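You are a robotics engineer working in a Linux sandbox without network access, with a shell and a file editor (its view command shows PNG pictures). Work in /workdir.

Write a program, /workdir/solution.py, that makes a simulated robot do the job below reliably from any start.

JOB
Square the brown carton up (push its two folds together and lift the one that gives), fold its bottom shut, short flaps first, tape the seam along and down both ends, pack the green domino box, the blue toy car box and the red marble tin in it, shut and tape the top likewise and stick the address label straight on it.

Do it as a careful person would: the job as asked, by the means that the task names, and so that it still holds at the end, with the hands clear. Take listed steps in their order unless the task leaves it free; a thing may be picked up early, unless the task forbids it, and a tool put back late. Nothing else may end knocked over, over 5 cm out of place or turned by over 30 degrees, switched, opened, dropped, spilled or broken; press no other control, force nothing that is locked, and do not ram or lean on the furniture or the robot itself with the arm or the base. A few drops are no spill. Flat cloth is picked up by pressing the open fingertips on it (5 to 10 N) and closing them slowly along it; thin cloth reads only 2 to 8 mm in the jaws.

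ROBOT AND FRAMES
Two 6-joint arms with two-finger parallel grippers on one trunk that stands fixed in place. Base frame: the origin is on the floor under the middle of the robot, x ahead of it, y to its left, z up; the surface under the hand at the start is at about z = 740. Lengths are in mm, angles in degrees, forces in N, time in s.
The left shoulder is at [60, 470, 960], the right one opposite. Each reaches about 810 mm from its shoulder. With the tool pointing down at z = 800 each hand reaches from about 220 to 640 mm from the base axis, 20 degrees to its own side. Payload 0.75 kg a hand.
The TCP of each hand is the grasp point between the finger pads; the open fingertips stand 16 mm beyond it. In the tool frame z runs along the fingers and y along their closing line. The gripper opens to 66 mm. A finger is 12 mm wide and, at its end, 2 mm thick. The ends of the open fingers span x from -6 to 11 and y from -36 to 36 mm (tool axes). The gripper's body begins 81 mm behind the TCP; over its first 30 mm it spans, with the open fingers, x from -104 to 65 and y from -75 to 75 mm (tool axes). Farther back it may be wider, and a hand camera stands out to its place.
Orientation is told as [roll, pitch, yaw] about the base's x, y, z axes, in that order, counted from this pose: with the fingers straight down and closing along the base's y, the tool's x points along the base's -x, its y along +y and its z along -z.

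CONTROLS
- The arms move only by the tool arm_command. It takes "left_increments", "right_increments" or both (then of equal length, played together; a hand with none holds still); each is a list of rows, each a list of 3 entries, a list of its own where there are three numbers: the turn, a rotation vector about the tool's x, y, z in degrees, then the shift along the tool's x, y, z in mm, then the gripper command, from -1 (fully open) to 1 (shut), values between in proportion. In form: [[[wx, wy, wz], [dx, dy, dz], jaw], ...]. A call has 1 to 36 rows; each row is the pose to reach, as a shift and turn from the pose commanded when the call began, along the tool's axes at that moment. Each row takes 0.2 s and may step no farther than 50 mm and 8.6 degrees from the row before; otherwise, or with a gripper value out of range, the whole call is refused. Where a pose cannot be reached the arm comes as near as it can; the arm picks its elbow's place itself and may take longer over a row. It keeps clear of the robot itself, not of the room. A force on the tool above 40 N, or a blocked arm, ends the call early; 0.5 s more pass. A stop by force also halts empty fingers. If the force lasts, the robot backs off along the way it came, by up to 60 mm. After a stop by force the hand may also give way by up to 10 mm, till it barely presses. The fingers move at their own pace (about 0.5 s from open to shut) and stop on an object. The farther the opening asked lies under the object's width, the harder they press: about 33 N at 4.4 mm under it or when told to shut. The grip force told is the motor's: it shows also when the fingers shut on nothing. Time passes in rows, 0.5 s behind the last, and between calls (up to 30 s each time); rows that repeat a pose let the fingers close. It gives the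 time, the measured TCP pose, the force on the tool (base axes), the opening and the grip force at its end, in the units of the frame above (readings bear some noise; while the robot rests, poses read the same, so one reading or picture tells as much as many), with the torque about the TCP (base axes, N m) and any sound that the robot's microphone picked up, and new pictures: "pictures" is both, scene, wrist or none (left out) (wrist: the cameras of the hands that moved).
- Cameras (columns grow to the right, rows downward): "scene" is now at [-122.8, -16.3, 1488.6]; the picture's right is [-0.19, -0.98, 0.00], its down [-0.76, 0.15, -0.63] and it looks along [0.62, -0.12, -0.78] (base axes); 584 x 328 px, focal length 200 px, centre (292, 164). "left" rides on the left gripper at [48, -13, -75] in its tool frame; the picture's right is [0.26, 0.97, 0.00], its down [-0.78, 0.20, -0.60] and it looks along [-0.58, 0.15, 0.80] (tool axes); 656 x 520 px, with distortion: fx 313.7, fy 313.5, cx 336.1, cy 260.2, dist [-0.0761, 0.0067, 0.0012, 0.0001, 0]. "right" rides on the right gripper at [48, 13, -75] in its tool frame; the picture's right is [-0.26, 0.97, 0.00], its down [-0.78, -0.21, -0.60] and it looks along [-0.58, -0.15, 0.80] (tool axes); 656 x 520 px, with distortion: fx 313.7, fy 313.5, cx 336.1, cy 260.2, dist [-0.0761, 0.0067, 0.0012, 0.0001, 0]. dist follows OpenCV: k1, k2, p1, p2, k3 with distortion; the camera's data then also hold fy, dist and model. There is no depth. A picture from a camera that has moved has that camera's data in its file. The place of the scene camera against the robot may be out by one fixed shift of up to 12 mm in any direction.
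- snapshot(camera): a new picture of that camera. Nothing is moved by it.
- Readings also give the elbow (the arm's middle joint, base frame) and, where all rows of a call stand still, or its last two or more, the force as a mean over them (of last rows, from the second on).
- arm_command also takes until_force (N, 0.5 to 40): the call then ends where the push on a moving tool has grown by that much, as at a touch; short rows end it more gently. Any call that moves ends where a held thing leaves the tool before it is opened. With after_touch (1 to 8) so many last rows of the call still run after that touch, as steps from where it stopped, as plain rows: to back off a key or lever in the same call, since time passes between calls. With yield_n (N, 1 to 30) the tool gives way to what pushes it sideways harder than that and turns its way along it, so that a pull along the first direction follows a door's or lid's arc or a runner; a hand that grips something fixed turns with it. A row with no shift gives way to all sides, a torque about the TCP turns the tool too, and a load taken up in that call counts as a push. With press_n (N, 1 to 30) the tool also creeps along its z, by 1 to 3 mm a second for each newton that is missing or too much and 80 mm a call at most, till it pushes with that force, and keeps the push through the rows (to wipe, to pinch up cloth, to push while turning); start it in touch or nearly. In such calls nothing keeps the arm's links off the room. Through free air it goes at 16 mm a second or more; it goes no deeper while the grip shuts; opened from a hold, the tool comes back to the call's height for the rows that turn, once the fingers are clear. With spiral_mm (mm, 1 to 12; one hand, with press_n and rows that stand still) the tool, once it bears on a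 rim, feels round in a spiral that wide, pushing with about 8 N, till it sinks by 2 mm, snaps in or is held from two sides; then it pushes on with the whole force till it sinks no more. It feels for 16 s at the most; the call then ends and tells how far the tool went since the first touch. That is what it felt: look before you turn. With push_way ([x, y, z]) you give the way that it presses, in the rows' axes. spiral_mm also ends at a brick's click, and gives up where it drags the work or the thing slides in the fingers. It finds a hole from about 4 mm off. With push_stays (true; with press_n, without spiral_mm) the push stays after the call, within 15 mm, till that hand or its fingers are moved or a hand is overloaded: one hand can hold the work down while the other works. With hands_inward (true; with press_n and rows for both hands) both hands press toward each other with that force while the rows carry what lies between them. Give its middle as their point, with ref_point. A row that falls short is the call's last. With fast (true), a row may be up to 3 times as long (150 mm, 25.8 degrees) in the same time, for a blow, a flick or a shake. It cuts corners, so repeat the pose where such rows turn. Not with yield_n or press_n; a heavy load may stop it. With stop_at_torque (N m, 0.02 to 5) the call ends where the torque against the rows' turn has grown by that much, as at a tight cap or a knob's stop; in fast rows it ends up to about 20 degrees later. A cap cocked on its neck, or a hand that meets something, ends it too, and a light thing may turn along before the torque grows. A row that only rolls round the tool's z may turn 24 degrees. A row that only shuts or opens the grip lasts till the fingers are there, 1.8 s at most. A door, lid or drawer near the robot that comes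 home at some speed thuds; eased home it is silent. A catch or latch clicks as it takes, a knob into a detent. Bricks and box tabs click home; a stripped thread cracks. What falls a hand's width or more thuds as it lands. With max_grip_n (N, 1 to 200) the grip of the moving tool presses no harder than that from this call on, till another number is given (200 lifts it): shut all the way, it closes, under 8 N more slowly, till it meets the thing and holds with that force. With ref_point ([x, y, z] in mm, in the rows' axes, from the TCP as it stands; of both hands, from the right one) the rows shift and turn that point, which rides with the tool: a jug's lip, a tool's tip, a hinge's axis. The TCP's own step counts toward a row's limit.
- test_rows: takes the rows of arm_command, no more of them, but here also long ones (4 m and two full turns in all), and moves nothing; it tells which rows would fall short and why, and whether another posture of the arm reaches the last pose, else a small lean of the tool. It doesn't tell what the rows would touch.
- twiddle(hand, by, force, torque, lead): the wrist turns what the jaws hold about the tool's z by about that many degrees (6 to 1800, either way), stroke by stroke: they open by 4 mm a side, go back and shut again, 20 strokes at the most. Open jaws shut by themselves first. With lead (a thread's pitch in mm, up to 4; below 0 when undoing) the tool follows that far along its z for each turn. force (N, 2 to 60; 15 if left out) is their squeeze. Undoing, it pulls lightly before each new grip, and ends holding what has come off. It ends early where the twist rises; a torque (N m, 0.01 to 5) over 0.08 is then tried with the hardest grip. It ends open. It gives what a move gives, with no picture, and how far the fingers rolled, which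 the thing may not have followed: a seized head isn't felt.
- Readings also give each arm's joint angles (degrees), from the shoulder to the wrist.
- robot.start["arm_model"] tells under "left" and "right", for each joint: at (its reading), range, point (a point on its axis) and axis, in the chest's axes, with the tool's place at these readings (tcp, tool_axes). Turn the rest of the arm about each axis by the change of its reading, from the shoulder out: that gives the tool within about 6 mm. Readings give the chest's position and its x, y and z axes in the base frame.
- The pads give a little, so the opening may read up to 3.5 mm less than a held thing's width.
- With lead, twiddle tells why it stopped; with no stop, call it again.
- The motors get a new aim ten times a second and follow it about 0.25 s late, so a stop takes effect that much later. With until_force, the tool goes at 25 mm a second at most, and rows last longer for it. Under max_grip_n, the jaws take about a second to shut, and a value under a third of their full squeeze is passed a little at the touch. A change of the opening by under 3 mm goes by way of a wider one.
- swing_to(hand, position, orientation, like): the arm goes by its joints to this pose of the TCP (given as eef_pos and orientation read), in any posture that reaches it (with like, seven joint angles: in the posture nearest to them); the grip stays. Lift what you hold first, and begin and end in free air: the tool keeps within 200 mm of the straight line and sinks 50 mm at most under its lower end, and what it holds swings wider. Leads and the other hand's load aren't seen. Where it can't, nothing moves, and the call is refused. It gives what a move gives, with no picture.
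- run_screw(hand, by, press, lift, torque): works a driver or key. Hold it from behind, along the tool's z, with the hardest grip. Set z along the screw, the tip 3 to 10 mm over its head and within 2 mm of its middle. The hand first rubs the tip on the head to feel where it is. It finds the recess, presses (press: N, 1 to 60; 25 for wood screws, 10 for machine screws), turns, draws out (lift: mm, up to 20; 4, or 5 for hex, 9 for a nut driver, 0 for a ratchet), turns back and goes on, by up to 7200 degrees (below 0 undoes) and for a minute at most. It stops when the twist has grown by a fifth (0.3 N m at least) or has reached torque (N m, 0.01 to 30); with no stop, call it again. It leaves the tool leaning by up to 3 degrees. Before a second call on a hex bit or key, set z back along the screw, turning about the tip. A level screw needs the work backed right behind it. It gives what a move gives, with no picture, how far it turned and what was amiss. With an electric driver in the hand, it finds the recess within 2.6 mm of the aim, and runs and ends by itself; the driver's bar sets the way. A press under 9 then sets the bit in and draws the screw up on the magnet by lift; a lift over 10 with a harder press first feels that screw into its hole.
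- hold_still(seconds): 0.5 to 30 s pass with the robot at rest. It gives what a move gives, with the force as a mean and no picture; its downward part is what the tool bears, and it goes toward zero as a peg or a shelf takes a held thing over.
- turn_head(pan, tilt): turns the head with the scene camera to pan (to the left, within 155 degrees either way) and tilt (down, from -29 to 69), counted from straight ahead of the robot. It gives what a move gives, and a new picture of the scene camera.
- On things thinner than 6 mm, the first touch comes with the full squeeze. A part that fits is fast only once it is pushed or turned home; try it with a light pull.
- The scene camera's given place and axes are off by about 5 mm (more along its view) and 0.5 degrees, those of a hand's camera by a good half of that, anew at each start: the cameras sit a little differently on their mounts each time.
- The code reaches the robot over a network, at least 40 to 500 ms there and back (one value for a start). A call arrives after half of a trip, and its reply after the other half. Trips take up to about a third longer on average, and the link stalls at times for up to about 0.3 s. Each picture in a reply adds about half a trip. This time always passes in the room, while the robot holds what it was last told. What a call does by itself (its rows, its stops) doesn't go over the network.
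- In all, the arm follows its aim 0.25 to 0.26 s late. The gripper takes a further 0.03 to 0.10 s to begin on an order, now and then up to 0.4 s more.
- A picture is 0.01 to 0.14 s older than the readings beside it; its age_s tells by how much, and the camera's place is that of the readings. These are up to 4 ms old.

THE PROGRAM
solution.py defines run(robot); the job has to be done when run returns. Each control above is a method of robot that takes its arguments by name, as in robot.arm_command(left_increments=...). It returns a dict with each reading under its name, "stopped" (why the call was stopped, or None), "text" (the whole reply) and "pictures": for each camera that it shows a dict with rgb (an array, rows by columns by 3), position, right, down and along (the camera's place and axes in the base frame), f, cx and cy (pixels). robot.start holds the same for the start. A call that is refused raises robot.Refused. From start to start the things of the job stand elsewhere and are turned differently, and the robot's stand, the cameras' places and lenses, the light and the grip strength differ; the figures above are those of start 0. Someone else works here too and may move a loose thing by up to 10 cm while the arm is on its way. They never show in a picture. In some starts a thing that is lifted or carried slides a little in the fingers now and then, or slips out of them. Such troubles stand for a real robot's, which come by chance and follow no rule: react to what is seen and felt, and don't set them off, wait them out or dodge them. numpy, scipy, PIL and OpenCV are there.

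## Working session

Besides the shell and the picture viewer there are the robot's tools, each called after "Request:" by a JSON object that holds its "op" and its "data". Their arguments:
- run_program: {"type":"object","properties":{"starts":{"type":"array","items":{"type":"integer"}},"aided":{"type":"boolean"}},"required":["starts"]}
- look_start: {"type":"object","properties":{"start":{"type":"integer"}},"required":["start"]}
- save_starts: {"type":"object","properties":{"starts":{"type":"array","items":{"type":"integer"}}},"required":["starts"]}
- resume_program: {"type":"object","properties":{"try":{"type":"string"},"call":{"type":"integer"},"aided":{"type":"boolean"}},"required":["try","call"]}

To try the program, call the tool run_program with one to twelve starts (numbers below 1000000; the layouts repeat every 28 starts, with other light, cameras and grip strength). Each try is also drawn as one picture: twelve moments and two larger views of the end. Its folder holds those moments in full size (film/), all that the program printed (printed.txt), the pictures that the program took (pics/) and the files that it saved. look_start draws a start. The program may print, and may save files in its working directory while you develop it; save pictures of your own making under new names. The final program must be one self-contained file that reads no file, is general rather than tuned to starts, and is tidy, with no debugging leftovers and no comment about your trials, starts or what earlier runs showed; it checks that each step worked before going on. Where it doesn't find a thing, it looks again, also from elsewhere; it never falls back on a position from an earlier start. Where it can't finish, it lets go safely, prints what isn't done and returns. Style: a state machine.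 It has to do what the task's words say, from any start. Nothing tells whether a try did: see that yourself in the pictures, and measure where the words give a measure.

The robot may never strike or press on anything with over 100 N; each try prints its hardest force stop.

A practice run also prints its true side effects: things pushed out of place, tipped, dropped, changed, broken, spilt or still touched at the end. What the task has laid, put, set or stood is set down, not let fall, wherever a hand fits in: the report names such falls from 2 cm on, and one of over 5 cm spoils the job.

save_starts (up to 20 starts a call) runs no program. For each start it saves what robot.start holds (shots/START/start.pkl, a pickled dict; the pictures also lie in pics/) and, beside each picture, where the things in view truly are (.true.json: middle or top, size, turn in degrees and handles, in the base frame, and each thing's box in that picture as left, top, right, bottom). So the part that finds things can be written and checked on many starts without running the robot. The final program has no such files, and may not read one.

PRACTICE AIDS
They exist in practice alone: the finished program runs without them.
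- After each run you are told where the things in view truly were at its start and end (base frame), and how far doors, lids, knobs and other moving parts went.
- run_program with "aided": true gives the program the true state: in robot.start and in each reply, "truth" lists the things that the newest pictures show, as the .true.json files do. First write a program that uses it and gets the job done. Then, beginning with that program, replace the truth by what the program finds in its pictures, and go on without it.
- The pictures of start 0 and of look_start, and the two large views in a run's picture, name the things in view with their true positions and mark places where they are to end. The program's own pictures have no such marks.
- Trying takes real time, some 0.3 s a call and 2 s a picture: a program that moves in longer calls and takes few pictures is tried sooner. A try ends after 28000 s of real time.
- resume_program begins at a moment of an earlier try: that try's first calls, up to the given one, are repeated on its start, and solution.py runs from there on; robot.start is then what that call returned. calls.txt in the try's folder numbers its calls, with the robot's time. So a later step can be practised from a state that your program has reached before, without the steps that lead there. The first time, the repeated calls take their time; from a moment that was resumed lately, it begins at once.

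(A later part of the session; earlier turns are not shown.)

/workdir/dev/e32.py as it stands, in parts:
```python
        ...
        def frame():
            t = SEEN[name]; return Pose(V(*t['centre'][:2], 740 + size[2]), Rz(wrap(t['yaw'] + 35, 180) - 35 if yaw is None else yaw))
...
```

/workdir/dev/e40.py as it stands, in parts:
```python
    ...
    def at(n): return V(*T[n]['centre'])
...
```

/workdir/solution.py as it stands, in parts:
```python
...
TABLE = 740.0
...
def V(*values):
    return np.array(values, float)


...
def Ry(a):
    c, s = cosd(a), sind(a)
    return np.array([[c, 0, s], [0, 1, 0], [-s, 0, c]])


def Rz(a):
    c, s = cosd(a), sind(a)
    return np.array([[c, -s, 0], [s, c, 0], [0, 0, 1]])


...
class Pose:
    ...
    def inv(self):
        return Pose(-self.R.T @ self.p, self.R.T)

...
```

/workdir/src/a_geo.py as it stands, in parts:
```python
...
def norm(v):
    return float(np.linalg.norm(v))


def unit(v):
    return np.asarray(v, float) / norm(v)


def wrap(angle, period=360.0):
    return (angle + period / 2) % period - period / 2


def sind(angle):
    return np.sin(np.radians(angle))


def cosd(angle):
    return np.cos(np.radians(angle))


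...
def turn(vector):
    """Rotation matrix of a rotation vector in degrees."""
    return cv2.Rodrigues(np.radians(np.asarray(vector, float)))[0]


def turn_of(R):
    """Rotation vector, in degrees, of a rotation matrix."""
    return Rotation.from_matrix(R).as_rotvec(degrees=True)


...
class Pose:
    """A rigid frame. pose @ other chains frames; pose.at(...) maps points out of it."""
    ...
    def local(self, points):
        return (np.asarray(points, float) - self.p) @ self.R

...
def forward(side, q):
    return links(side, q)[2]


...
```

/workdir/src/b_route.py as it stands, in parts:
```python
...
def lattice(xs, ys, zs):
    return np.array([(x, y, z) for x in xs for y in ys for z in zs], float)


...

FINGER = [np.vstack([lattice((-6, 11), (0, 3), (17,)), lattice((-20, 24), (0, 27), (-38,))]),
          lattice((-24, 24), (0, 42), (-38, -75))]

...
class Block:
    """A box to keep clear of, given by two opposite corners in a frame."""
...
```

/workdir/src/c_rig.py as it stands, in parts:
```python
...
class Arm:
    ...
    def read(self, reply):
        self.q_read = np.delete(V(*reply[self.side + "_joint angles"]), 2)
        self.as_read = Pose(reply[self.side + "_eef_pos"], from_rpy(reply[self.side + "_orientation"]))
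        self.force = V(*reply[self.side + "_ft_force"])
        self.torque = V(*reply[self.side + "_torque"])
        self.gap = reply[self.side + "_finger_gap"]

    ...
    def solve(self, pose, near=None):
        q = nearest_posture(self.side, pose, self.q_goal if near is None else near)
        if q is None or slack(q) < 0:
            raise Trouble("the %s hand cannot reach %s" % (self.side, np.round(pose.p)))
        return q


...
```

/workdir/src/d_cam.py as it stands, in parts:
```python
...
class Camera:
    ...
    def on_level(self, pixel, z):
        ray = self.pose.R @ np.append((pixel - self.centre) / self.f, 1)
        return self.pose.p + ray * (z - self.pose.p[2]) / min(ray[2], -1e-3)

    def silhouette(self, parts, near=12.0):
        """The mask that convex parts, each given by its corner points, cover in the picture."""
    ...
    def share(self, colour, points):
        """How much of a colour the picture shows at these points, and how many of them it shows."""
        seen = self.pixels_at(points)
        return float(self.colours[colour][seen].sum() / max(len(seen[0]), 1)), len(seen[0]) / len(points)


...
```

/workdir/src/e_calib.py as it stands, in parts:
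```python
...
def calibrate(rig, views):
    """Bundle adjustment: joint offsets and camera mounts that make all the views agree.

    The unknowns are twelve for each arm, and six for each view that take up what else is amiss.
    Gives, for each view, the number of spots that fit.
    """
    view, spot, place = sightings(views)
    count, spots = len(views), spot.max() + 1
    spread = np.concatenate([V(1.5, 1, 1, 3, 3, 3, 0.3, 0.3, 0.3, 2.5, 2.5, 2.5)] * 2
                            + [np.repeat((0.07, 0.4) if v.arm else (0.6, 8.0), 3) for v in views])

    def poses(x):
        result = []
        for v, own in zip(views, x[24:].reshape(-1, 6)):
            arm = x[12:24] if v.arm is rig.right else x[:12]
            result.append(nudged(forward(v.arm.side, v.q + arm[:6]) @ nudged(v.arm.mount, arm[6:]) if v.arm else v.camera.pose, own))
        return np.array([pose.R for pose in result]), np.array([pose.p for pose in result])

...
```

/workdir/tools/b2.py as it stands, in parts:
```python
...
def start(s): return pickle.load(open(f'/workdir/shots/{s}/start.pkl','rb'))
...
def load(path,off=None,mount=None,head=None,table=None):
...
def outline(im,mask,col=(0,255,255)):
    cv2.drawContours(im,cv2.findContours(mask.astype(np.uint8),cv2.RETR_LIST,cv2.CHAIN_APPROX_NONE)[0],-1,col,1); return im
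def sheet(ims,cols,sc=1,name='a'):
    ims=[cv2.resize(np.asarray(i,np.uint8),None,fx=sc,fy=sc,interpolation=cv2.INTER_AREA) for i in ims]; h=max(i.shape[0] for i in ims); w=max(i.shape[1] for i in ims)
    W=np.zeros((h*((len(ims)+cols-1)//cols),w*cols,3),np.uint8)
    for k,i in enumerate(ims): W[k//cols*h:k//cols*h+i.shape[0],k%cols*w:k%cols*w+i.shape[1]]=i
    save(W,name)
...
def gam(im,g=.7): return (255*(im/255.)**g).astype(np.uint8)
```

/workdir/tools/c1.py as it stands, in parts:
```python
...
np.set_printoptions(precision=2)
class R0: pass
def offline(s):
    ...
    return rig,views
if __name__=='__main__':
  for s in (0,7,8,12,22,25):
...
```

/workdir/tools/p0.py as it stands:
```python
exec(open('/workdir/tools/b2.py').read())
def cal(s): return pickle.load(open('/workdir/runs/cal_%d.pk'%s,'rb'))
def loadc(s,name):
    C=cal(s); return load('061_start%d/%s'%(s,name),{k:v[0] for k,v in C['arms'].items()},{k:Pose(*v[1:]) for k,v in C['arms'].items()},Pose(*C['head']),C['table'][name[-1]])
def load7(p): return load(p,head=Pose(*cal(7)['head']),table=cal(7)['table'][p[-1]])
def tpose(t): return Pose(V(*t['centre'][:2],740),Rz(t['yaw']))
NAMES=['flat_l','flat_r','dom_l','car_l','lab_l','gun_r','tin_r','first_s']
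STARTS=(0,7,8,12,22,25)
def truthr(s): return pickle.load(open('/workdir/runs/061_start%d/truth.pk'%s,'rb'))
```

View /workdir/view/a.png

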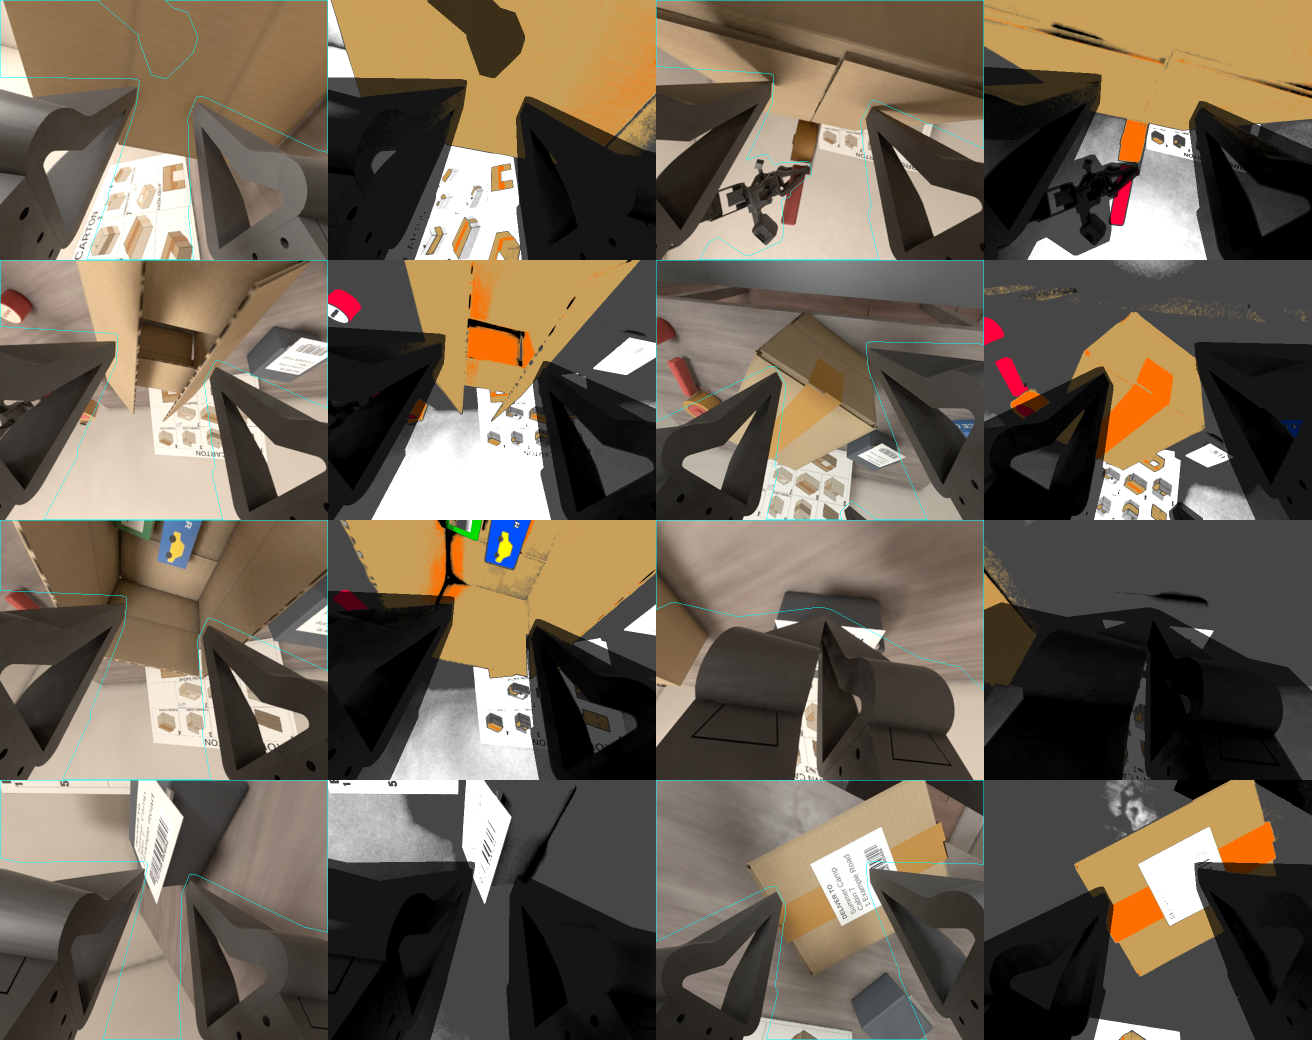

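```bash
cd /workdir; sed -i 's/lattice((-20, 24), (0, 27), (-38,))\]),/lattice((-15, 18), (0, 25), (-38,))]),/; s/lattice((-24, 24), (0, 42), (-38, -75))\]/lattice((-15, 18), (0, 42), (-40, -75))]/' src/b_route.py
cat > src/f_things.py <<'EOF'

# ---------------------------------------------------------------- the things, and finding them in pictures

CARD, LENGTH, WIDTH, FLAP = 3.5, 240.0, 170.0, 86.0     # the carton's card, inner length and width, and flaps
END, FLANK = LENGTH / 2 + CARD, WIDTH / 2 + CARD        # from its middle to the outside of its walls
BOTTOM_UP, UPRIGHT = 187.0, 103.0                       # height of the long flaps' creases, in the two ways it stands
ROLLER, ROLLER_RADIUS = V(143, -49, 0), 11.5            # in the tape gun's frame


def box(length, width, low, high):
    return lattice((-length / 2, length / 2), (-width / 2, width / 2), (low, high))


def drum(x, y, radius, low, high):
    return np.array([(x + radius * cosd(a), y + radius * sind(a), z) for a in range(0, 360, 15) for z in (low, high)])


def lying_carton(angle):
    """The open tube on its long wall, from flat (0) to square (90). The frame is under that wall's middle."""
    rise = WIDTH * V(cosd(angle), 0, sind(angle))
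    folds = [V(-LENGTH / 2, 0, CARD), V(LENGTH / 2, 0, CARD), V(LENGTH / 2, 0, CARD) + rise, V(-LENGTH / 2, 0, CARD) + rise]
    return [np.array([p + V(0, y, 0) + t * np.cross(unit(b - a), (0, -1, 0)) for p in (a, b) for y in (-136.5, 136.5) for t in (0, CARD)])
            for a, b in zip(folds, folds[1:] + folds[:1])]


def standing_carton(crease, skew, near, far, right, left):
    """The carton on end, with the angles of its upper flaps. The frame is under its middle, x from near to far."""
    shear = np.array([[1, sind(skew), 0], [0, cosd(skew), 0], [0, 0, 1]])
    parts = [box(2 * END, 2 * FLANK, 0, crease - 3)]
    for yaw, out, span, height, angle in ((180, END, WIDTH, crease - 4, near), (0, END, WIDTH, crease - 4, far),
                                          (-90, FLANK, LENGTH, crease, right), (90, FLANK, LENGTH, crease, left)):
        hinge = Pose((0, 0, 0), Rz(yaw)) @ Pose((out - CARD / 2, 0, height), Ry(-angle))
        parts.append(hinge.at(box(CARD, span - 2, -2, FLAP)))
    return [part @ shear.T for part in parts]


def tape_gun():
    return [lattice((-154, -18), (-28, -6), (-15, 15)), drum(38.5, 10, 53, -24, 24)]


class Thing:
    """Something with a pose and perhaps angles. Its shape is a list of convex parts in its own frame."""

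    def __init__(self, name, shape, colours, print_colours=(), angles=()):
        self.name, self.shape, self.colours, self.print_colours = name, shape, colours, print_colours
        self.pose, self.angles = None, V(*angles)

    @property
    def points(self):
        return np.vstack(self.shape(*self.angles))

    def parts(self, change=None):
        pose, angles = (self.pose, self.angles) if change is None else self.changed(change)
        return [pose.at(part) for part in self.shape(*angles)]

    def changed(self, change):
        return self.pose @ Pose(change[3:6], turn(change[:3])), self.angles + change[6:]

    def block(self):
        return Block(self.pose, self.points.min(0), self.points.max(0))

    def evidence(self, camera, others):
        """Where the picture has the thing's colours, and how much each pixel counts."""
        colours = camera.colours
        counts = camera.clear * colours["lit"] * (1 - cv2.dilate(camera.silhouette(others), np.ones((7, 7), np.uint8)))
        for name in self.print_colours:
            counts = counts * (1 - cv2.dilate(colours[name], np.ones((3, 3), np.uint8)))
        return np.maximum.reduce([colours[name] for name in self.colours]).astype(np.float32), counts.astype(np.float32)


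Match = namedtuple("Match", "quality seen doubt")


def on_table(shift, spin, *angles):
    """How far each unknown of a fit may be from its guess, for a thing that stands on a level."""
    return V(0, 0, spin, shift, shift, 0, *angles)


def fit(thing, cameras, spread, others=(), coarsest=16):
    """Move the thing till its outline matches the pictures; others are parts to blank out.

    Gives how well the outline matches (1 is perfect), how much of it shows, and the doubt left in each unknown.
    """
    points = thing.pose.at(thing.points)
    radius = np.linalg.norm(points - points.mean(0), axis=1).max()
    lever = np.concatenate([np.full(3, 57.3 / radius), np.ones(3), np.full(len(thing.angles), 0.6)])
    windows = []
    for camera in cameras:
        scale = camera.f / norm(points.mean(0) - camera.pose.p)
        left, top, wide, high = cv2.boundingRect(camera.silhouette(thing.parts()))
        pad = int(scale * (20 + 4 * coarsest))
        crop = np.s_[max(top - pad, 0):top + high + pad, max(left - pad, 0):left + wide + pad]
        if min(wide, high) > 2:
            windows.append((camera, crop, scale, *(layer[crop] for layer in thing.evidence(camera, others))))
    if not windows:
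        return Match(0.0, 0.0, spread)

    def misfit(change, cell):
        parts, result = thing.parts(change), []
        for camera, crop, scale, found, counts in windows:
            residual = (camera.silhouette(parts)[crop] - found) * counts
            size = np.maximum(np.round(V(*found.shape[::-1]) / (cell * scale)), 2).astype(int)
            coarse = cv2.GaussianBlur(cv2.resize(residual, tuple(size), interpolation=cv2.INTER_AREA), None, 0.8)
            result.append(coarse.ravel() * np.sqrt(0.15 * cell**3 * min(scale, 1) ** 2))
        return np.concatenate(result)

    free = np.flatnonzero(spread)
    change, prior = np.zeros(len(spread)), np.diag(spread[free] ** -2.0)
    for cell in [c for c in (32, 16, 8, 4, 2) if c <= coarsest]:
        for _ in range(6):
            probes = np.diag(lever * max(cell / 2, 1.5))[free]
            slope = np.array([(misfit(change + p, cell) - misfit(change - p, cell)) / (2 * p.sum()) for p in probes])
            normal = slope @ slope.T + prior
            step = -np.linalg.solve(normal, slope @ misfit(change, cell) + prior @ change[free])
            size = np.abs(step / lever[free]).max() / cell
            change[free] += step / max(size / 1.5, 1)
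            if size < 0.15:
                break
    thing.pose, thing.angles = thing.changed(change)
    tally = np.zeros((2, 3))
    for camera, crop, scale, found, counts in windows:
        mask = camera.silhouette(thing.parts())[crop]
        for row, region in zip(tally, (mask, 1 - mask)):
            depth = cv2.distanceTransform(region, cv2.DIST_L2, 3)
            band = (depth > 1 + scale) & (depth < 3 + 6 * scale)
            row += (found * counts)[band].sum(), counts[band].sum(), band.sum()
    inside, outside = tally[:, 0] / np.maximum(tally[:, 1], 30)
    doubt = np.zeros(len(spread))
    doubt[free] = np.sqrt(np.diag(np.linalg.inv(normal)))
    return Match(inside - outside, tally[0, 1] / max(tally[0, 2], 1), doubt)


def search(thing, camera, others=(), yaws=range(0, 360, 15), level=TABLE):
    """Look for the thing anywhere on the table in one picture, and leave it at the best place."""
    found, counts = thing.evidence(camera, others)
    top = level + thing.points[:, 2].max()
    table = camera.silhouette([lattice((215, 740), (-640, 500), (TABLE, top))])
    gain = (2 * found - 1) * counts
    blobs = cv2.morphologyEx(((found * counts > 0.4) * table).astype(np.uint8), cv2.MORPH_CLOSE, np.ones((5, 5), np.uint8))
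    _, _, stats, centres = cv2.connectedComponentsWithStats(blobs)
    middles = [part.mean(0) for part in thing.shape(*thing.angles)] + [thing.points.mean(0)]
    results = []
    for blob in np.argsort(-stats[1:, cv2.CC_STAT_AREA])[:6] + 1:
        guesses = []
        for yaw in yaws:
            for middle in middles:
                thing.pose = Pose(camera.on_level(centres[blob], level + middle[2]) - Rz(yaw) @ middle, Rz(yaw))
                guesses.append((gain[camera.silhouette(thing.parts()) > 0].sum(), thing.pose))
        worth, thing.pose = max(guesses, key=lambda guess: guess[0])
        if worth > 0:
            match = fit(thing, [camera], on_table(40, 30, *0 * thing.angles), others)
            results.append((match.quality * np.sqrt(match.seen), match, thing.pose))
    _, match, thing.pose = max(results, key=lambda result: result[0], default=(0, Match(0.0, 0.0, None), None))
    return match
EOF
cat >> tools/p0.py <<'EOF'
def things():
    return dict(carton=Thing('brown carton',lying_carton,['brown'],angles=[2]),
      gun=Thing('red tape gun',lambda:[p+V(0,0,29) for p in tape_gun()],['red','orange']),
      dom=Thing('green domino box',lambda:[box(140,50,0,36)],['green'],['white']),
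      car=Thing('blue toy car box',lambda:[box(110,45,0,40)],['blue'],['white','yellow']),
      tin=Thing('red marble tin',lambda:[drum(0,0,28,0,52)],['red','white']),
      lab=Thing('address label',lambda:[box(92,100,75,75.2)],['white']))
def err(th,t):
    P=tpose(t); per={'g':180,'b':180,'a':180}.get(th.name[0],360) if th.name!='brown carton' else 360
    return np.r_[P.local(th.pose.p)[:2],wrap(th.pose.yaw-P.yaw,per)*(th.name!='red marble tin')]
EOF
cat > tools/p3.py <<'EOF'
exec(open('/workdir/tools/p0.py').read())
ims=[]
for s in STARTS:
    T=truthr(s); S=things(); sc=loadc(s,'first_s'); im=sc.rgb.copy()
    for k,th in S.items():
        t0=time.time(); m=search(th,sc); out='%d %s %.2f %.2f'%(s,k,m.quality,m.seen)
        if th.pose is None: print(out); continue
        outline(im,sc.silhouette(th.parts())); out+=' %s'%err(th,T[th.name])
        cams=[loadc(s,n) for n in NAMES if n.startswith({'carton':'flat'}.get(k,k))]
        t1=time.time(); m=fit(th,cams,on_table(15,15,*0*th.angles)); print(out,'| %.2f %.2f'%m[:2],err(th,T[th.name]),m.doubt[2:5],'%.1f %.1f s'%(t1-t0,time.time()-t1))
        if s in (12,25): ims.append(outline(gam(cams[0].rgb),cams[0].silhouette(th.parts())))
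sheet(ims,4,.5)
EOF
python tools/p3.py
```

```text
0 carton 0.87 1.00 [11.   3.2  0.1] | 0.85 0.84 [ 6.6  4.  -0.4] [0.1 0.2 0.2] 4.6 0.3 s
0 gun 0.79 1.00 [  5.1 -12.1  -1.6] | 0.88 1.00 [ 1.4 -6.4 -1. ] [0.2 0.4 0.2] 0.7 0.1 s
0 dom 0.92 0.83 [-10.7  -1.8   0.4] | 1.00 0.99 [-8.9 -0.9 -0.8] [0.3 0.4 0.3] 0.1 0.1 s
0 car 0.85 0.97 [ 7.7 -6.7  2.1] | 0.97 0.98 [ 6.6 -8.3 -0.8] [0.5 0.4 0.3] 0.1 0.1 s
0 tin 0.82 1.00 [10.   4.3  0. ] | 0.76 1.00 [3.1 0.1 0. ] [7.3 0.4 0.4] 1.1 0.2 s
0 lab 0.99 1.00 [ 5.9  8.9 -1.4] | 0.98 1.00 [ 6.2  7.4 -1. ] [0.5 0.3 0.3] 0.4 0.1 s
7 carton 0.87 1.00 [ 171.3    4.2 -179.2] | 0.84 0.84 [ 171.     1.6 -179.5] [0.1 0.2 0.2] 2.3 0.4 s
7 gun 0.87 1.00 [ 4.2  0.7 -0.2] | 0.85 1.00 [ 4.  -1.1  0.4] [0.2 0.4 0.2] 0.5 0.1 s
7 dom 1.00 0.80 [-2.1 -1.2 -0.2] | 0.91 0.95 [ 0.1 -1.6  0.5] [0.4 0.4 0.3] 0.1 0.1 s
7 car 0.98 0.90 [ 0.5 -2.7  1.7] | 0.87 0.97 [-1.9  2.4  0.4] [0.5 0.4 0.3] 0.1 0.1 s
7 tin 0.75 1.00 [-0.9  1.8  0. ] | 0.71 1.00 [2.3 3.3 0. ] [7.  0.4 0.4] 1.0 0.4 s
7 lab 1.00 1.00 [ 1.1 -1.8 -0.7] | 0.99 1.00 [-0.6 -0.8 -0.3] [0.5 0.3 0.3] 0.4 0.1 s
8 carton 0.79 1.00 [2.2 2.2 0.4] | 0.83 0.84 [1.4 0.6 0.8] [0.1 0.2 0.2] 4.0 0.4 s
8 gun 0.90 1.00 [ 0.   0.5 -0. ] | 0.83 1.00 [ 1.2 -1.4 -0.1] [0.2 0.4 0.2] 0.9 0.2 s
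8 dom 0.99 0.74 [ 1.6  0.1 -0.4] | 1.00 0.97 [ 0.4 -0.1 -0.3] [0.3 0.3 0.2] 0.1 0.1 s
8 car 0.92 0.94 [1.5 0.7 2.4] | 1.00 0.98 [ 1.6 -0.9 -0.1] [0.5 0.4 0.3] 0.2 0.1 s
8 tin 0.77 1.00 [-1.7  0.6  0. ] | 0.75 1.00 [0.7 2.4 0. ] [6.5 0.4 0.4] 1.7 0.4 s
8 lab 1.00 1.00 [ 0.9 -0.2  0. ] | 0.99 1.00 [0.8 0.7 0.1] [0.4 0.3 0.3] 0.6 0.1 s
12 carton 0.81 1.00 [ 2.3 -2.7  0.7] | 0.81 0.84 [-0.1 -0.7 -0.1] [0.1 0.2 0.2] 5.6 0.6 s
12 gun 0.87 1.00 [-7.3 -0.2  1.5] | 0.86 1.00 [-2.3 -0.9 -0.1] [0.1 0.3 0.2] 1.6 0.2 s
12 dom 0.99 0.95 [ 0.2  1.4 -0.8] | 1.00 1.00 [ 1.   1.2 -0.8] [0.4 0.4 0.3] 0.2 0.1 s
12 car 0.94 1.00 [ 0.8  3.9 -1.8] | 0.68 0.97 [-1.2  4.2 -0.4] [0.5 0.4 0.3] 0.3 0.1 s
12 tin 0.79 1.00 [ 2.1 -3.2  0. ] | 0.75 1.00 [-0.9 -3.2  0. ] [7.2 0.4 0.4] 2.4 0.5 s
12 lab 1.00 1.00 [ 2.2 -3.5 -0.5] | 0.81 0.98 [ 2.9 -0.8 -1.1] [0.5 0.3 0.3] 0.8 0.2 s
22 carton 0.84 1.00 [ 177.7    6.8 -179. ] | 0.77 0.87 [ 176.6    6.5 -179.7] [0.1 0.2 0.2] 4.8 0.5 s
22 gun 0.83 1.00 [ 4.1 -6.7 -1.3] | 0.87 1.00 [ 5.5 -5.7 -0.5] [0.2 0.4 0.2] 0.9 0.2 s
22 dom 0.98 0.87 [ -0.8 -11.8  -0.6] | 0.80 1.00 [  0.4 -11.6   1. ] [0.3 0.4 0.3] 0.2 0.1 s
22 car 0.92 0.95 [-11.2  -2.   -0.5] | 0.98 0.99 [-11.   -5.4  -0.2] [0.5 0.4 0.3] 0.2 0.1 s
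22 tin 0.77 1.00 [5.7 2.6 0. ] | 0.75 1.00 [5.  4.2 0. ] [6.3 0.4 0.4] 1.5 0.2 s
22 lab 1.00 1.00 [ 3.6  8.4 -0.5] | 1.00 1.00 [ 1.4  9.9 -0.6] [0.4 0.3 0.3] 0.7 0.1 s
25 carton 0.95 1.00 [-2.1  1.1  0.4] | 0.90 0.82 [-1.7 -1.9  0.2] [0.1 0.2 0.1] 3.9 0.4 s
25 gun 0.85 1.00 [ 3.7  0.1 -0.4] | 0.85 0.96 [2.8 2.6 0.6] [0.1 0.3 0.2] 0.5 0.2 s
25 dom 1.00 0.76 [ 1.3  5.1 -0.4] | 0.99 0.97 [-2.6  4.2  0.1] [0.3 0.3 0.3] 0.1 0.1 s
25 car 0.88 0.86 [3.2 1.5 4.6] | 0.99 0.99 [ 6.4 -0.8 -0.1] [0.5 0.5 0.3] 0.1 0.1 s
25 tin 0.81 1.00 [-0.   1.2  0. ] | 0.77 1.00 [-1.7  1.2  0. ] [6.3 0.4 0.4] 1.2 0.3 s
25 lab 1.00 1.00 [-4.6 -2.7 -0.9] | 0.99 1.00 [-5.1 -3.8  0.2] [0.4 0.3 0.3] 0.2 0.1 s
```

View /workdir/view/a.png

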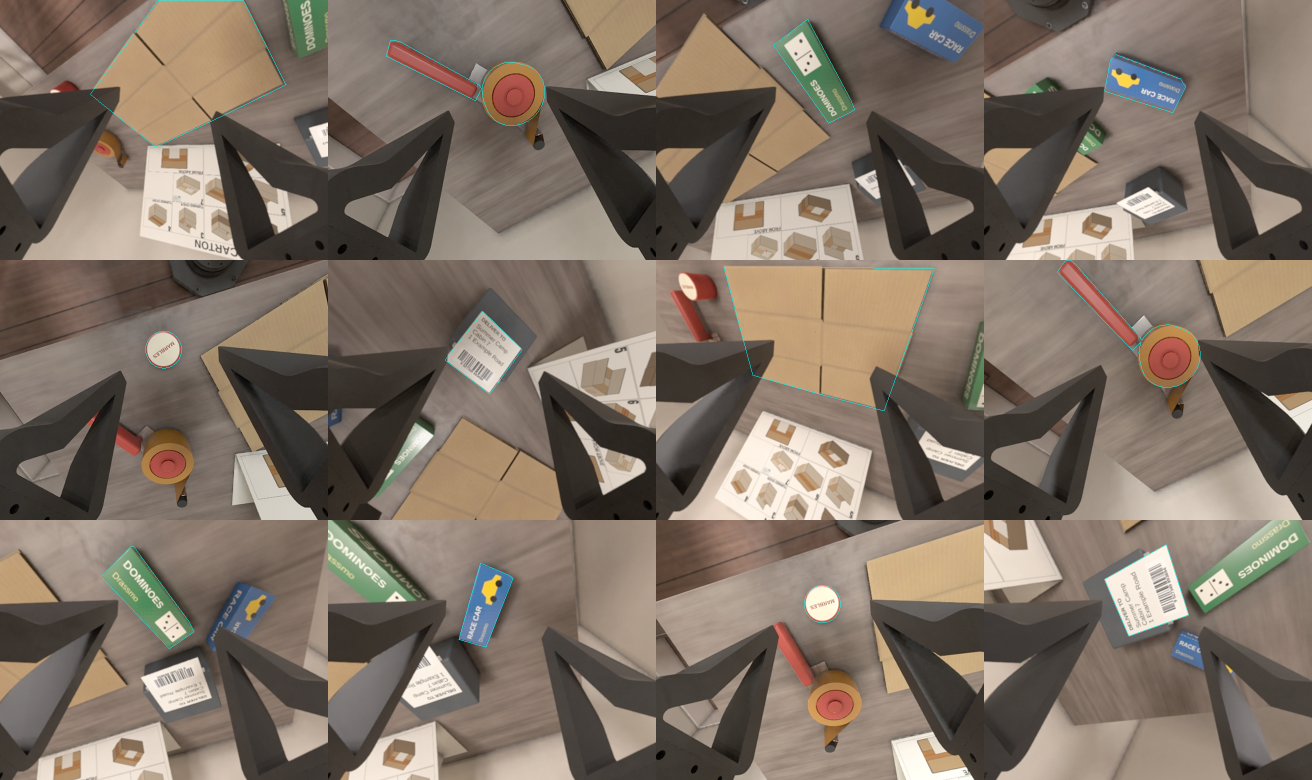

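```bash
cd /workdir; cat > tools/p4.py <<'EOF'
exec(open('/workdir/tools/p0.py').read())
np.set_printoptions(precision=1)
for s in STARTS:
    T=truthr(s); S=things(); A=[];B=[]
    cams=[loadc(s,n) for n in NAMES[:-1]+['cal%d_%s'%(i,h) for i in range(9) for h in 'lr']]
    for k,th in S.items():
        th.pose=tpose(T[th.name]); P=th.pose
        if k=='carton' and P.R[1,0]>0: P=th.pose=P@Pose((0,0,0),Rz(180))
        use=[c for c in cams if c.share('lit',th.pose.at(th.points))[1]>.5 and norm(c.pose.p-P.p)<650]
        m=fit(th,use,V(3*(k=='carton'),3*(k=='carton'),5,10,10,10,*0*th.angles),coarsest=8); d=th.pose.p-P.p
        print(s,k,len(use),'%.2f'%m.quality,P.p[:2],d,turn_of(th.pose.R@P.R.T)); A.append(P.p); B.append(d)
    A=np.array(A);B=np.array(B); M=np.vstack([np.c_[-np.cross(np.eye(3),a-V(60,0,740)).T*-np.pi/180,np.eye(3)] for a in A]); x=np.linalg.lstsq(M,B.ravel(),rcond=None)[0]
    print('   rigid',x[:3]*10,'(0.1 deg)',x[3:],'rest',(B.ravel()-M@x).reshape(-1,3).std(0))
EOF
python tools/p4.py; python - <<'EOF'
import pickle
for s in (0,7,22):
    S=pickle.load(open('/workdir/shots/%d/start.pkl'%s,'rb'))
    print([k for k in S]) if s==0 else None
    print(S['chest position'],S['chest axes'],[S['arm_model'][h]['joints'][0] if 'joints' in S['arm_model'][h] else str(S['arm_model'][h])[:200] for h in ('left','right')])
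EOF
```

```text
0 carton 9 0.88 [419. -63.] [ 5.2 -5.9 -1.5] [-0.9  0.4 -0.4]
0 gun 5 0.83 [ 549. -453.] [-2.1 -7.   4.3] [ 0.   0.  -1.4]
0 dom 12 0.88 [451. 163.] [ 6.1 -6.1  0.3] [ 0.   0.  -0.2]
0 car 6 0.86 [504. 304.] [ 8.8 -6.7 -1.5] [ 0.   0.  -0.3]
0 tin 3 0.76 [ 321. -396.] [-1.2 -4.6  5.6] [0.  0.  4.7]
0 lab 11 0.98 [606. 181.] [ 6.2 -8.   0.5] [ 0.   0.  -0.9]
   rigid [-4.6 -0.4 -7.7] (0.1 deg) [ 4.4 -0.8  0.7] rest [0.8 0.2 1.4]
7 carton 8 0.90 [426. -65.] [ 1.4 -0.  -5.3] [-0.4  0.2  0. ]
7 gun 4 0.84 [ 521. -446.] [ 3.5 -1.6 -4.3] [0.  0.  0.5]
7 dom 6 0.90 [370. 183.] [-0.2 -0.5  0.6] [0.  0.  0.5]
7 car 3 0.93 [471. 357.] [ 2.1  3.2 -4.8] [ 0.   0.  -0.2]
7 tin 2 0.76 [ 294. -446.] [ 4.  -2.3 -1.8] [0.  0.  0.2]
7 lab 11 0.98 [579. 170.] [-0.3  0.7 -1.1] [ 0.   0.  -0.3]
   rigid [0.9 4.3 2.5] (0.1 deg) [ 1.6 -1.7  0.2] rest [1.1 1.6 2. ]
8 carton 6 0.87 [ 384. -123.] [ 1.8 -3.1 -2.7] [0.5 0.3 0.6]
8 gun 2 0.85 [ 419. -516.] [ 2.9 -1.  -2.4] [0. 0. 0.]
8 dom 4 0.96 [378. 278.] [ 0.5 -0.8 -0.7] [ 0.   0.  -0.2]
8 car 6 0.95 [327. 170.] [ 0.9 -1.2 -0.4] [ 0.   0.  -0.4]
8 tin 2 0.74 [ 260. -470.] [ 2.7 -1.4 -4.4] [ 0.   0.  -4.4]
8 lab 12 0.99 [473. 140.] [ 0.8 -0.8 -0.7] [0.  0.  0.1]
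   rigid [ 2.  -4.   1.7] (0.1 deg) [ 1.3 -2.3 -3.8] rest [0.1 0.8 0.6]
12 carton 12 0.88 [470. -27.] [ 0.2 -1.8 -1.6] [-0.3  1.2 -0.1]
12 gun 4 0.82 [ 581. -487.] [-3.9 -3.2 -0.2] [ 0.  0. -0.]
12 dom 11 0.94 [436. 154.] [-0.2 -1.7 -1.3] [ 0.   0.  -0.8]
12 car 5 0.76 [429. 312.] [ 1.3  0.2 -3.1] [ 0.   0.  -0.2]
12 tin 2 0.73 [ 387. -405.] [-5.1 -1.7  0.1] [0.  0.  2.3]
12 lab 10 0.94 [672. 203.] [ 0.  -2.  -2.6] [ 0.   0.  -0.3]
   rigid [-2.   1.2 -4. ] (0.1 deg) [-1.   1.3 -0.6] rest [0.8 0.9 0.4]
22 carton 10 0.89 [395. -69.] [ 8.5 -4.  -3.6] [-0.4  0.9  0. ]
22 gun 6 0.86 [ 551. -433.] [ 4.2 -6.3 -0.8] [ 0.   0.  -0.6]
22 dom 5 0.86 [337. 212.] [ 9.7 -2.6 -1.2] [ 0.   0.  -0.2]
22 car 3 0.96 [405. 358.] [11.4 -2.3 -3.6] [ 0.   0.  -0.2]
22 tin 2 0.73 [ 311. -384.] [ 5.  -4.3 -2.1] [0.  0.  1.7]
22 lab 4 1.00 [530. 257.] [ 9.3 -4.2 -1.1] [ 0.   0.  -0.5]
   rigid [-0.5 -3.  -4.7] (0.1 deg) [ 8.1 -1.  -4. ] rest [0.6 1.  1. ]
25 carton 10 0.90 [505. -45.] [-1.   1.6  0.8] [-0.1  0.8  0.3]
25 gun 3 0.83 [ 569. -466.] [ 2.2  2.4 -0. ] [0.  0.  0.2]
25 dom 10 0.95 [492. 203.] [-3.5  4.4  0.6] [0.  0.  0.6]
25 car 8 0.92 [572. 318.] [-3.4  4.1 -0.8] [0.  0.  0.5]
25 tin 2 0.69 [ 410. -420.] [-0.   1.1  1.4] [ 0.   0.  -2.6]
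25 lab 14 0.99 [623. 190.] [-3.6  4.3  0.8] [0.  0.  0.4]
   rigid [-0.2  2.9  4. ] (0.1 deg) [-1.8 -0.3  2.8] rest [0.7 1.1 0.6]
['stopped', 'text', 'clock', 'left_eef_pos', 'left_orientation', 'left_ft_force', 'left_torque', 'left_finger_gap', 'left_grip_force', 'left_joint angles', 'left_elbow', 'right_eef_pos', 'right_orientation', 'right_ft_force', 'right_torque', 'right_finger_gap', 'right_grip_force', 'right_joint angles', 'right_elbow', 'chest position', 'chest axes', 'head pan, tilt', 'pictures', 'arm_model']
[-0.0, 0.0, 959.9] [[1.0, 0.0, 0.0], [0.0, 1.0, 0.0], [0.0, 0.0, 1.0]] ["{'at': [52.58, 20.42, 0.0, 70.76, 0.0, 89.61, 52.5], 'range': [[-175.0, 175.0], [-104.0, 70.0], [0.0, 0.0], [2.0, 178.0], [-175.0, 175.0], [-105.0, 126.0], [-175.0, 175.0]], 'point': [[60.0, 470.0, -4", "{'at': [41.53, 11.17, 0.0, 80.28, 0.0, 89.13, 41.3], 'range': [[-175.0, 175.0], [-104.0, 70.0], [0.0, 0.0], [2.0, 178.0], [-175.0, 175.0], [-105.0, 126.0], [-175.0, 175.0]], 'point': [[60.0, -470.0, -"]
[0.1, 0.0, 960.0] [[1.0, 0.0, 0.0], [0.0, 1.0, 0.0], [0.0, 0.0, 1.0]] ["{'at': [51.75, 16.29, 0.0, 79.85, -0.03, 84.51, 51.63], 'range': [[-175.0, 175.0], [-104.0, 70.0], [0.0, 0.0], [2.0, 178.0], [-175.0, 175.0], [-105.0, 126.0], [-175.0, 175.0]], 'point': [[60.0, 470.0,", "{'at': [51.67, 16.25, 0.0, 82.03, 0.16, 82.53, 51.57], 'range': [[-175.0, 175.0], [-104.0, 70.0], [0.0, 0.0], [2.0, 178.0], [-175.0, 175.0], [-105.0, 126.0], [-175.0, 175.0]], 'point': [[60.0, -470.0,"]
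[0.1, -0.0, 960.0] [[1.0, 0.0, 0.0], [0.0, 1.0, 0.0], [0.0, 0.0, 1.0]] ["{'at': [43.65, 20.44, 0.0, 80.96, 0.05, 79.36, 43.56], 'range': [[-175.0, 175.0], [-104.0, 70.0], [0.0, 0.0], [2.0, 178.0], [-175.0, 175.0], [-105.0, 126.0], [-175.0, 175.0]], 'point': [[60.0, 470.0, ", "{'at': [51.53, 14.95, 0.0, 77.34, 0.04, 88.48, 51.45], 'range': [[-175.0, 175.0], [-104.0, 70.0], [0.0, 0.0], [2.0, 178.0], [-175.0, 175.0], [-105.0, 126.0], [-175.0, 175.0]], 'point': [[60.0, -470.0,"]
```

```bash
cd /workdir; cat > tools/p5.py <<'EOF'
src=open('/workdir/tools/p0.py').read(); exec(src)
exec(open('/workdir/src/e_calib.py').read().replace('(0.07, 0.4) if','(1.0, 6.0) if'))
c1=open('/workdir/tools/c1.py').read(); exec(c1[c1.index('class R0'):c1.index('if __name__')])
np.set_printoptions(precision=1)
OUT={}
for s in STARTS:
    rig,views=offline(s); good=calibrate(rig,views); T=truthr(s); tab=cal(s)['table']
    cams=[v.camera for v in views[:-1]]
    for c in cams: c.table_colour=tab[c.name[-1]]
    for it in range(2):
      A=[];B=[];W=[]
      for k,th in things().items():
        th.pose=P=tpose(T[th.name])
        if k=='carton' and P.R[1,0]>0: P=th.pose=P@Pose((0,0,0),Rz(180))
        use=[c for c in cams if c.share('lit',th.pose.at(th.points))[1]>.3]
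        if len(use)<2: continue
        m=fit(th,use,V(0,0,5,10,10,10,*0*th.angles),coarsest=8); h=th.points.mean(0)
        A.append(P.at(h)); B.append(th.pose.at(h)); W.append(1/np.hypot(m.doubt[3:6]*2,.7)); 
      A=np.array(A);B=np.array(B);W=np.array(W).ravel(); o=B.mean(0)
      M=np.vstack([np.c_[np.cross(np.eye(3),b-o).T*np.pi/180,np.eye(3),b-o] for b in B]); x=np.linalg.lstsq(M*W[:,None],(A-B).ravel()*W,rcond=None)[0]
      for c in cams: c.pose=Pose(o+(1+x[6])*turn(x[:3])@(c.pose.p-o)+x[3:6],turn(x[:3])@c.pose.R)
      print(s,len(A),x[:3]*10,x[3:6],'scale %.1f%%'%(100*x[6]),((A-B).ravel()-M@x).reshape(-1,3).T.ravel())
    OUT[s]=[(v.arm.side,v.q,v.camera.pose.p,v.camera.pose.R,g) for v,g in zip(views[:-1],good)]
    OUT[s]=dict(views=OUT[s],mount={h:(lambda m:(m.p,m.R))(forward(h,load('061_start%d/cal0_%s'%(s,h[0])).meta['arms'][h][0]).inv()@load('061_start%d/cal0_%s'%(s,h[0])).pose) for h in ('left','right')})
pickle.dump(OUT,open('/workdir/runs/truecams.pk','wb'))
EOF
python tools/p5.py
```

```text
0 6 [1.3 6.3 7.2] [-4.  10.3  0. ] scale 0.1% [-2.1  1.9  0.4 -0.1  1.6  0.5  1.1 -1.5 -0.6 -0.1  1.3 -0.2  1.2 -0.2 -1.2  0.3 -2.2  0.2]
0 6 [ 0.1 -0.7  0.4] [ 0.2 -0.2 -0.2] scale 0.1% [-1.7  1.4  0.2 -0.1  1.5  0.5  1.2 -1.1 -0.6 -0.   0.5 -0.2  1.3 -0.2 -0.9  0.1 -2.9  0.1]
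7 6 [-3.7  3.1 -3.2] [-1.6 -0.5  2.3] scale -0.4% [-0.7  1.9 -0.3 -1.4 -0.9  0.9 -0.6 -3.9 -0.   0.  14.4  0.   0.7 -0.6 -1.7  1.7  1.6  0.1]
7 6 [-0.1  1.7 -0.1] [-0.1  0.2  0.5] scale -0.1% [-0.6  1.9 -0.3 -1.4 -0.6  0.7 -0.2 -4.4 -0.1 -0.1 16.   0.1  1.4 -1.2 -2.1  1.6  1.8  0.2]
8 6 [-2.6  1.3 -4.9] [-0.6  5.1  0.8] scale -1.2% [ 1.1 -0.8 -0.7 -0.6  1.2  0.3 -0.5 -8.   0.9 -1.4  7.8  0.2  0.1 -0.4 -0.5  0.4 -0.   0.2]
8 6 [-3.4 -4.1 -1.8] [-0.5  3.4  2. ] scale -1.3% [ 2.2 -5.1 -1.5 -1.2  1.2  1.6 -2.6 11.1  2.  -1.6  2.8  0.1 -0.7  1.8  0.1  0.8 -2.4 -0.2]
12 6 [-2.7  1.   3.2] [-0.1  1.7  0.5] scale 0.1% [-1.8  1.1 -0.  -0.8  1.7  1.5  0.2 -0.8 -1.   0.5  1.8 -0.3  0.9 -0.8 -0.2 -1.  -0.3  0.6]
12 6 [ 0.2 -0.4  0.3] [ 0.1 -0.1 -0.1] scale 0.0% [-1.8  1.   0.  -0.7  1.7  1.4  0.2 -0.7 -0.8  0.4  1.4 -0.4  1.2 -0.7 -0.3 -1.  -0.7  0.4]
22 6 [-0.9  1.1  5.3] [-8.4  5.8  0.9] scale -0.9% [-1.5  1.  -0.1 -0.2  0.6  0.9 -0.4  0.1  0.4 -1.3  0.5  0.3  0.6  0.2 -1.1  1.9 -1.1 -0.5]
22 6 [-1.5  3.8 -0.1] [-0.2  0.7  1.1] scale -0.2% [-1.4  1.  -0.3 -0.1  1.5  0.8 -0.6 -0.8 -0.6  0.3  3.   0.3  0.7 -0.3 -1.2  0.8 -0.8  0. ]
25 6 [-0.   0.7 -5.3] [ 1.  -5.5  0.5] scale -0.7% [-0.6  0.5  0.  -0.3  0.9  0.5  0.3 -1.4 -0.7  0.4  1.1  0.1  0.5  0.1 -0.4  0.2 -1.4 -0.1]
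25 6 [-0.   0.5 -0.5] [-0.4  0.1  0.3] scale -0.0% [-0.8  0.5  0.1 -0.2  1.5  0.6  1.  -1.4 -1.1  0.4  0.5  0.2  1.1 -0.1 -0.6  0.2 -2.5 -0.2]
```

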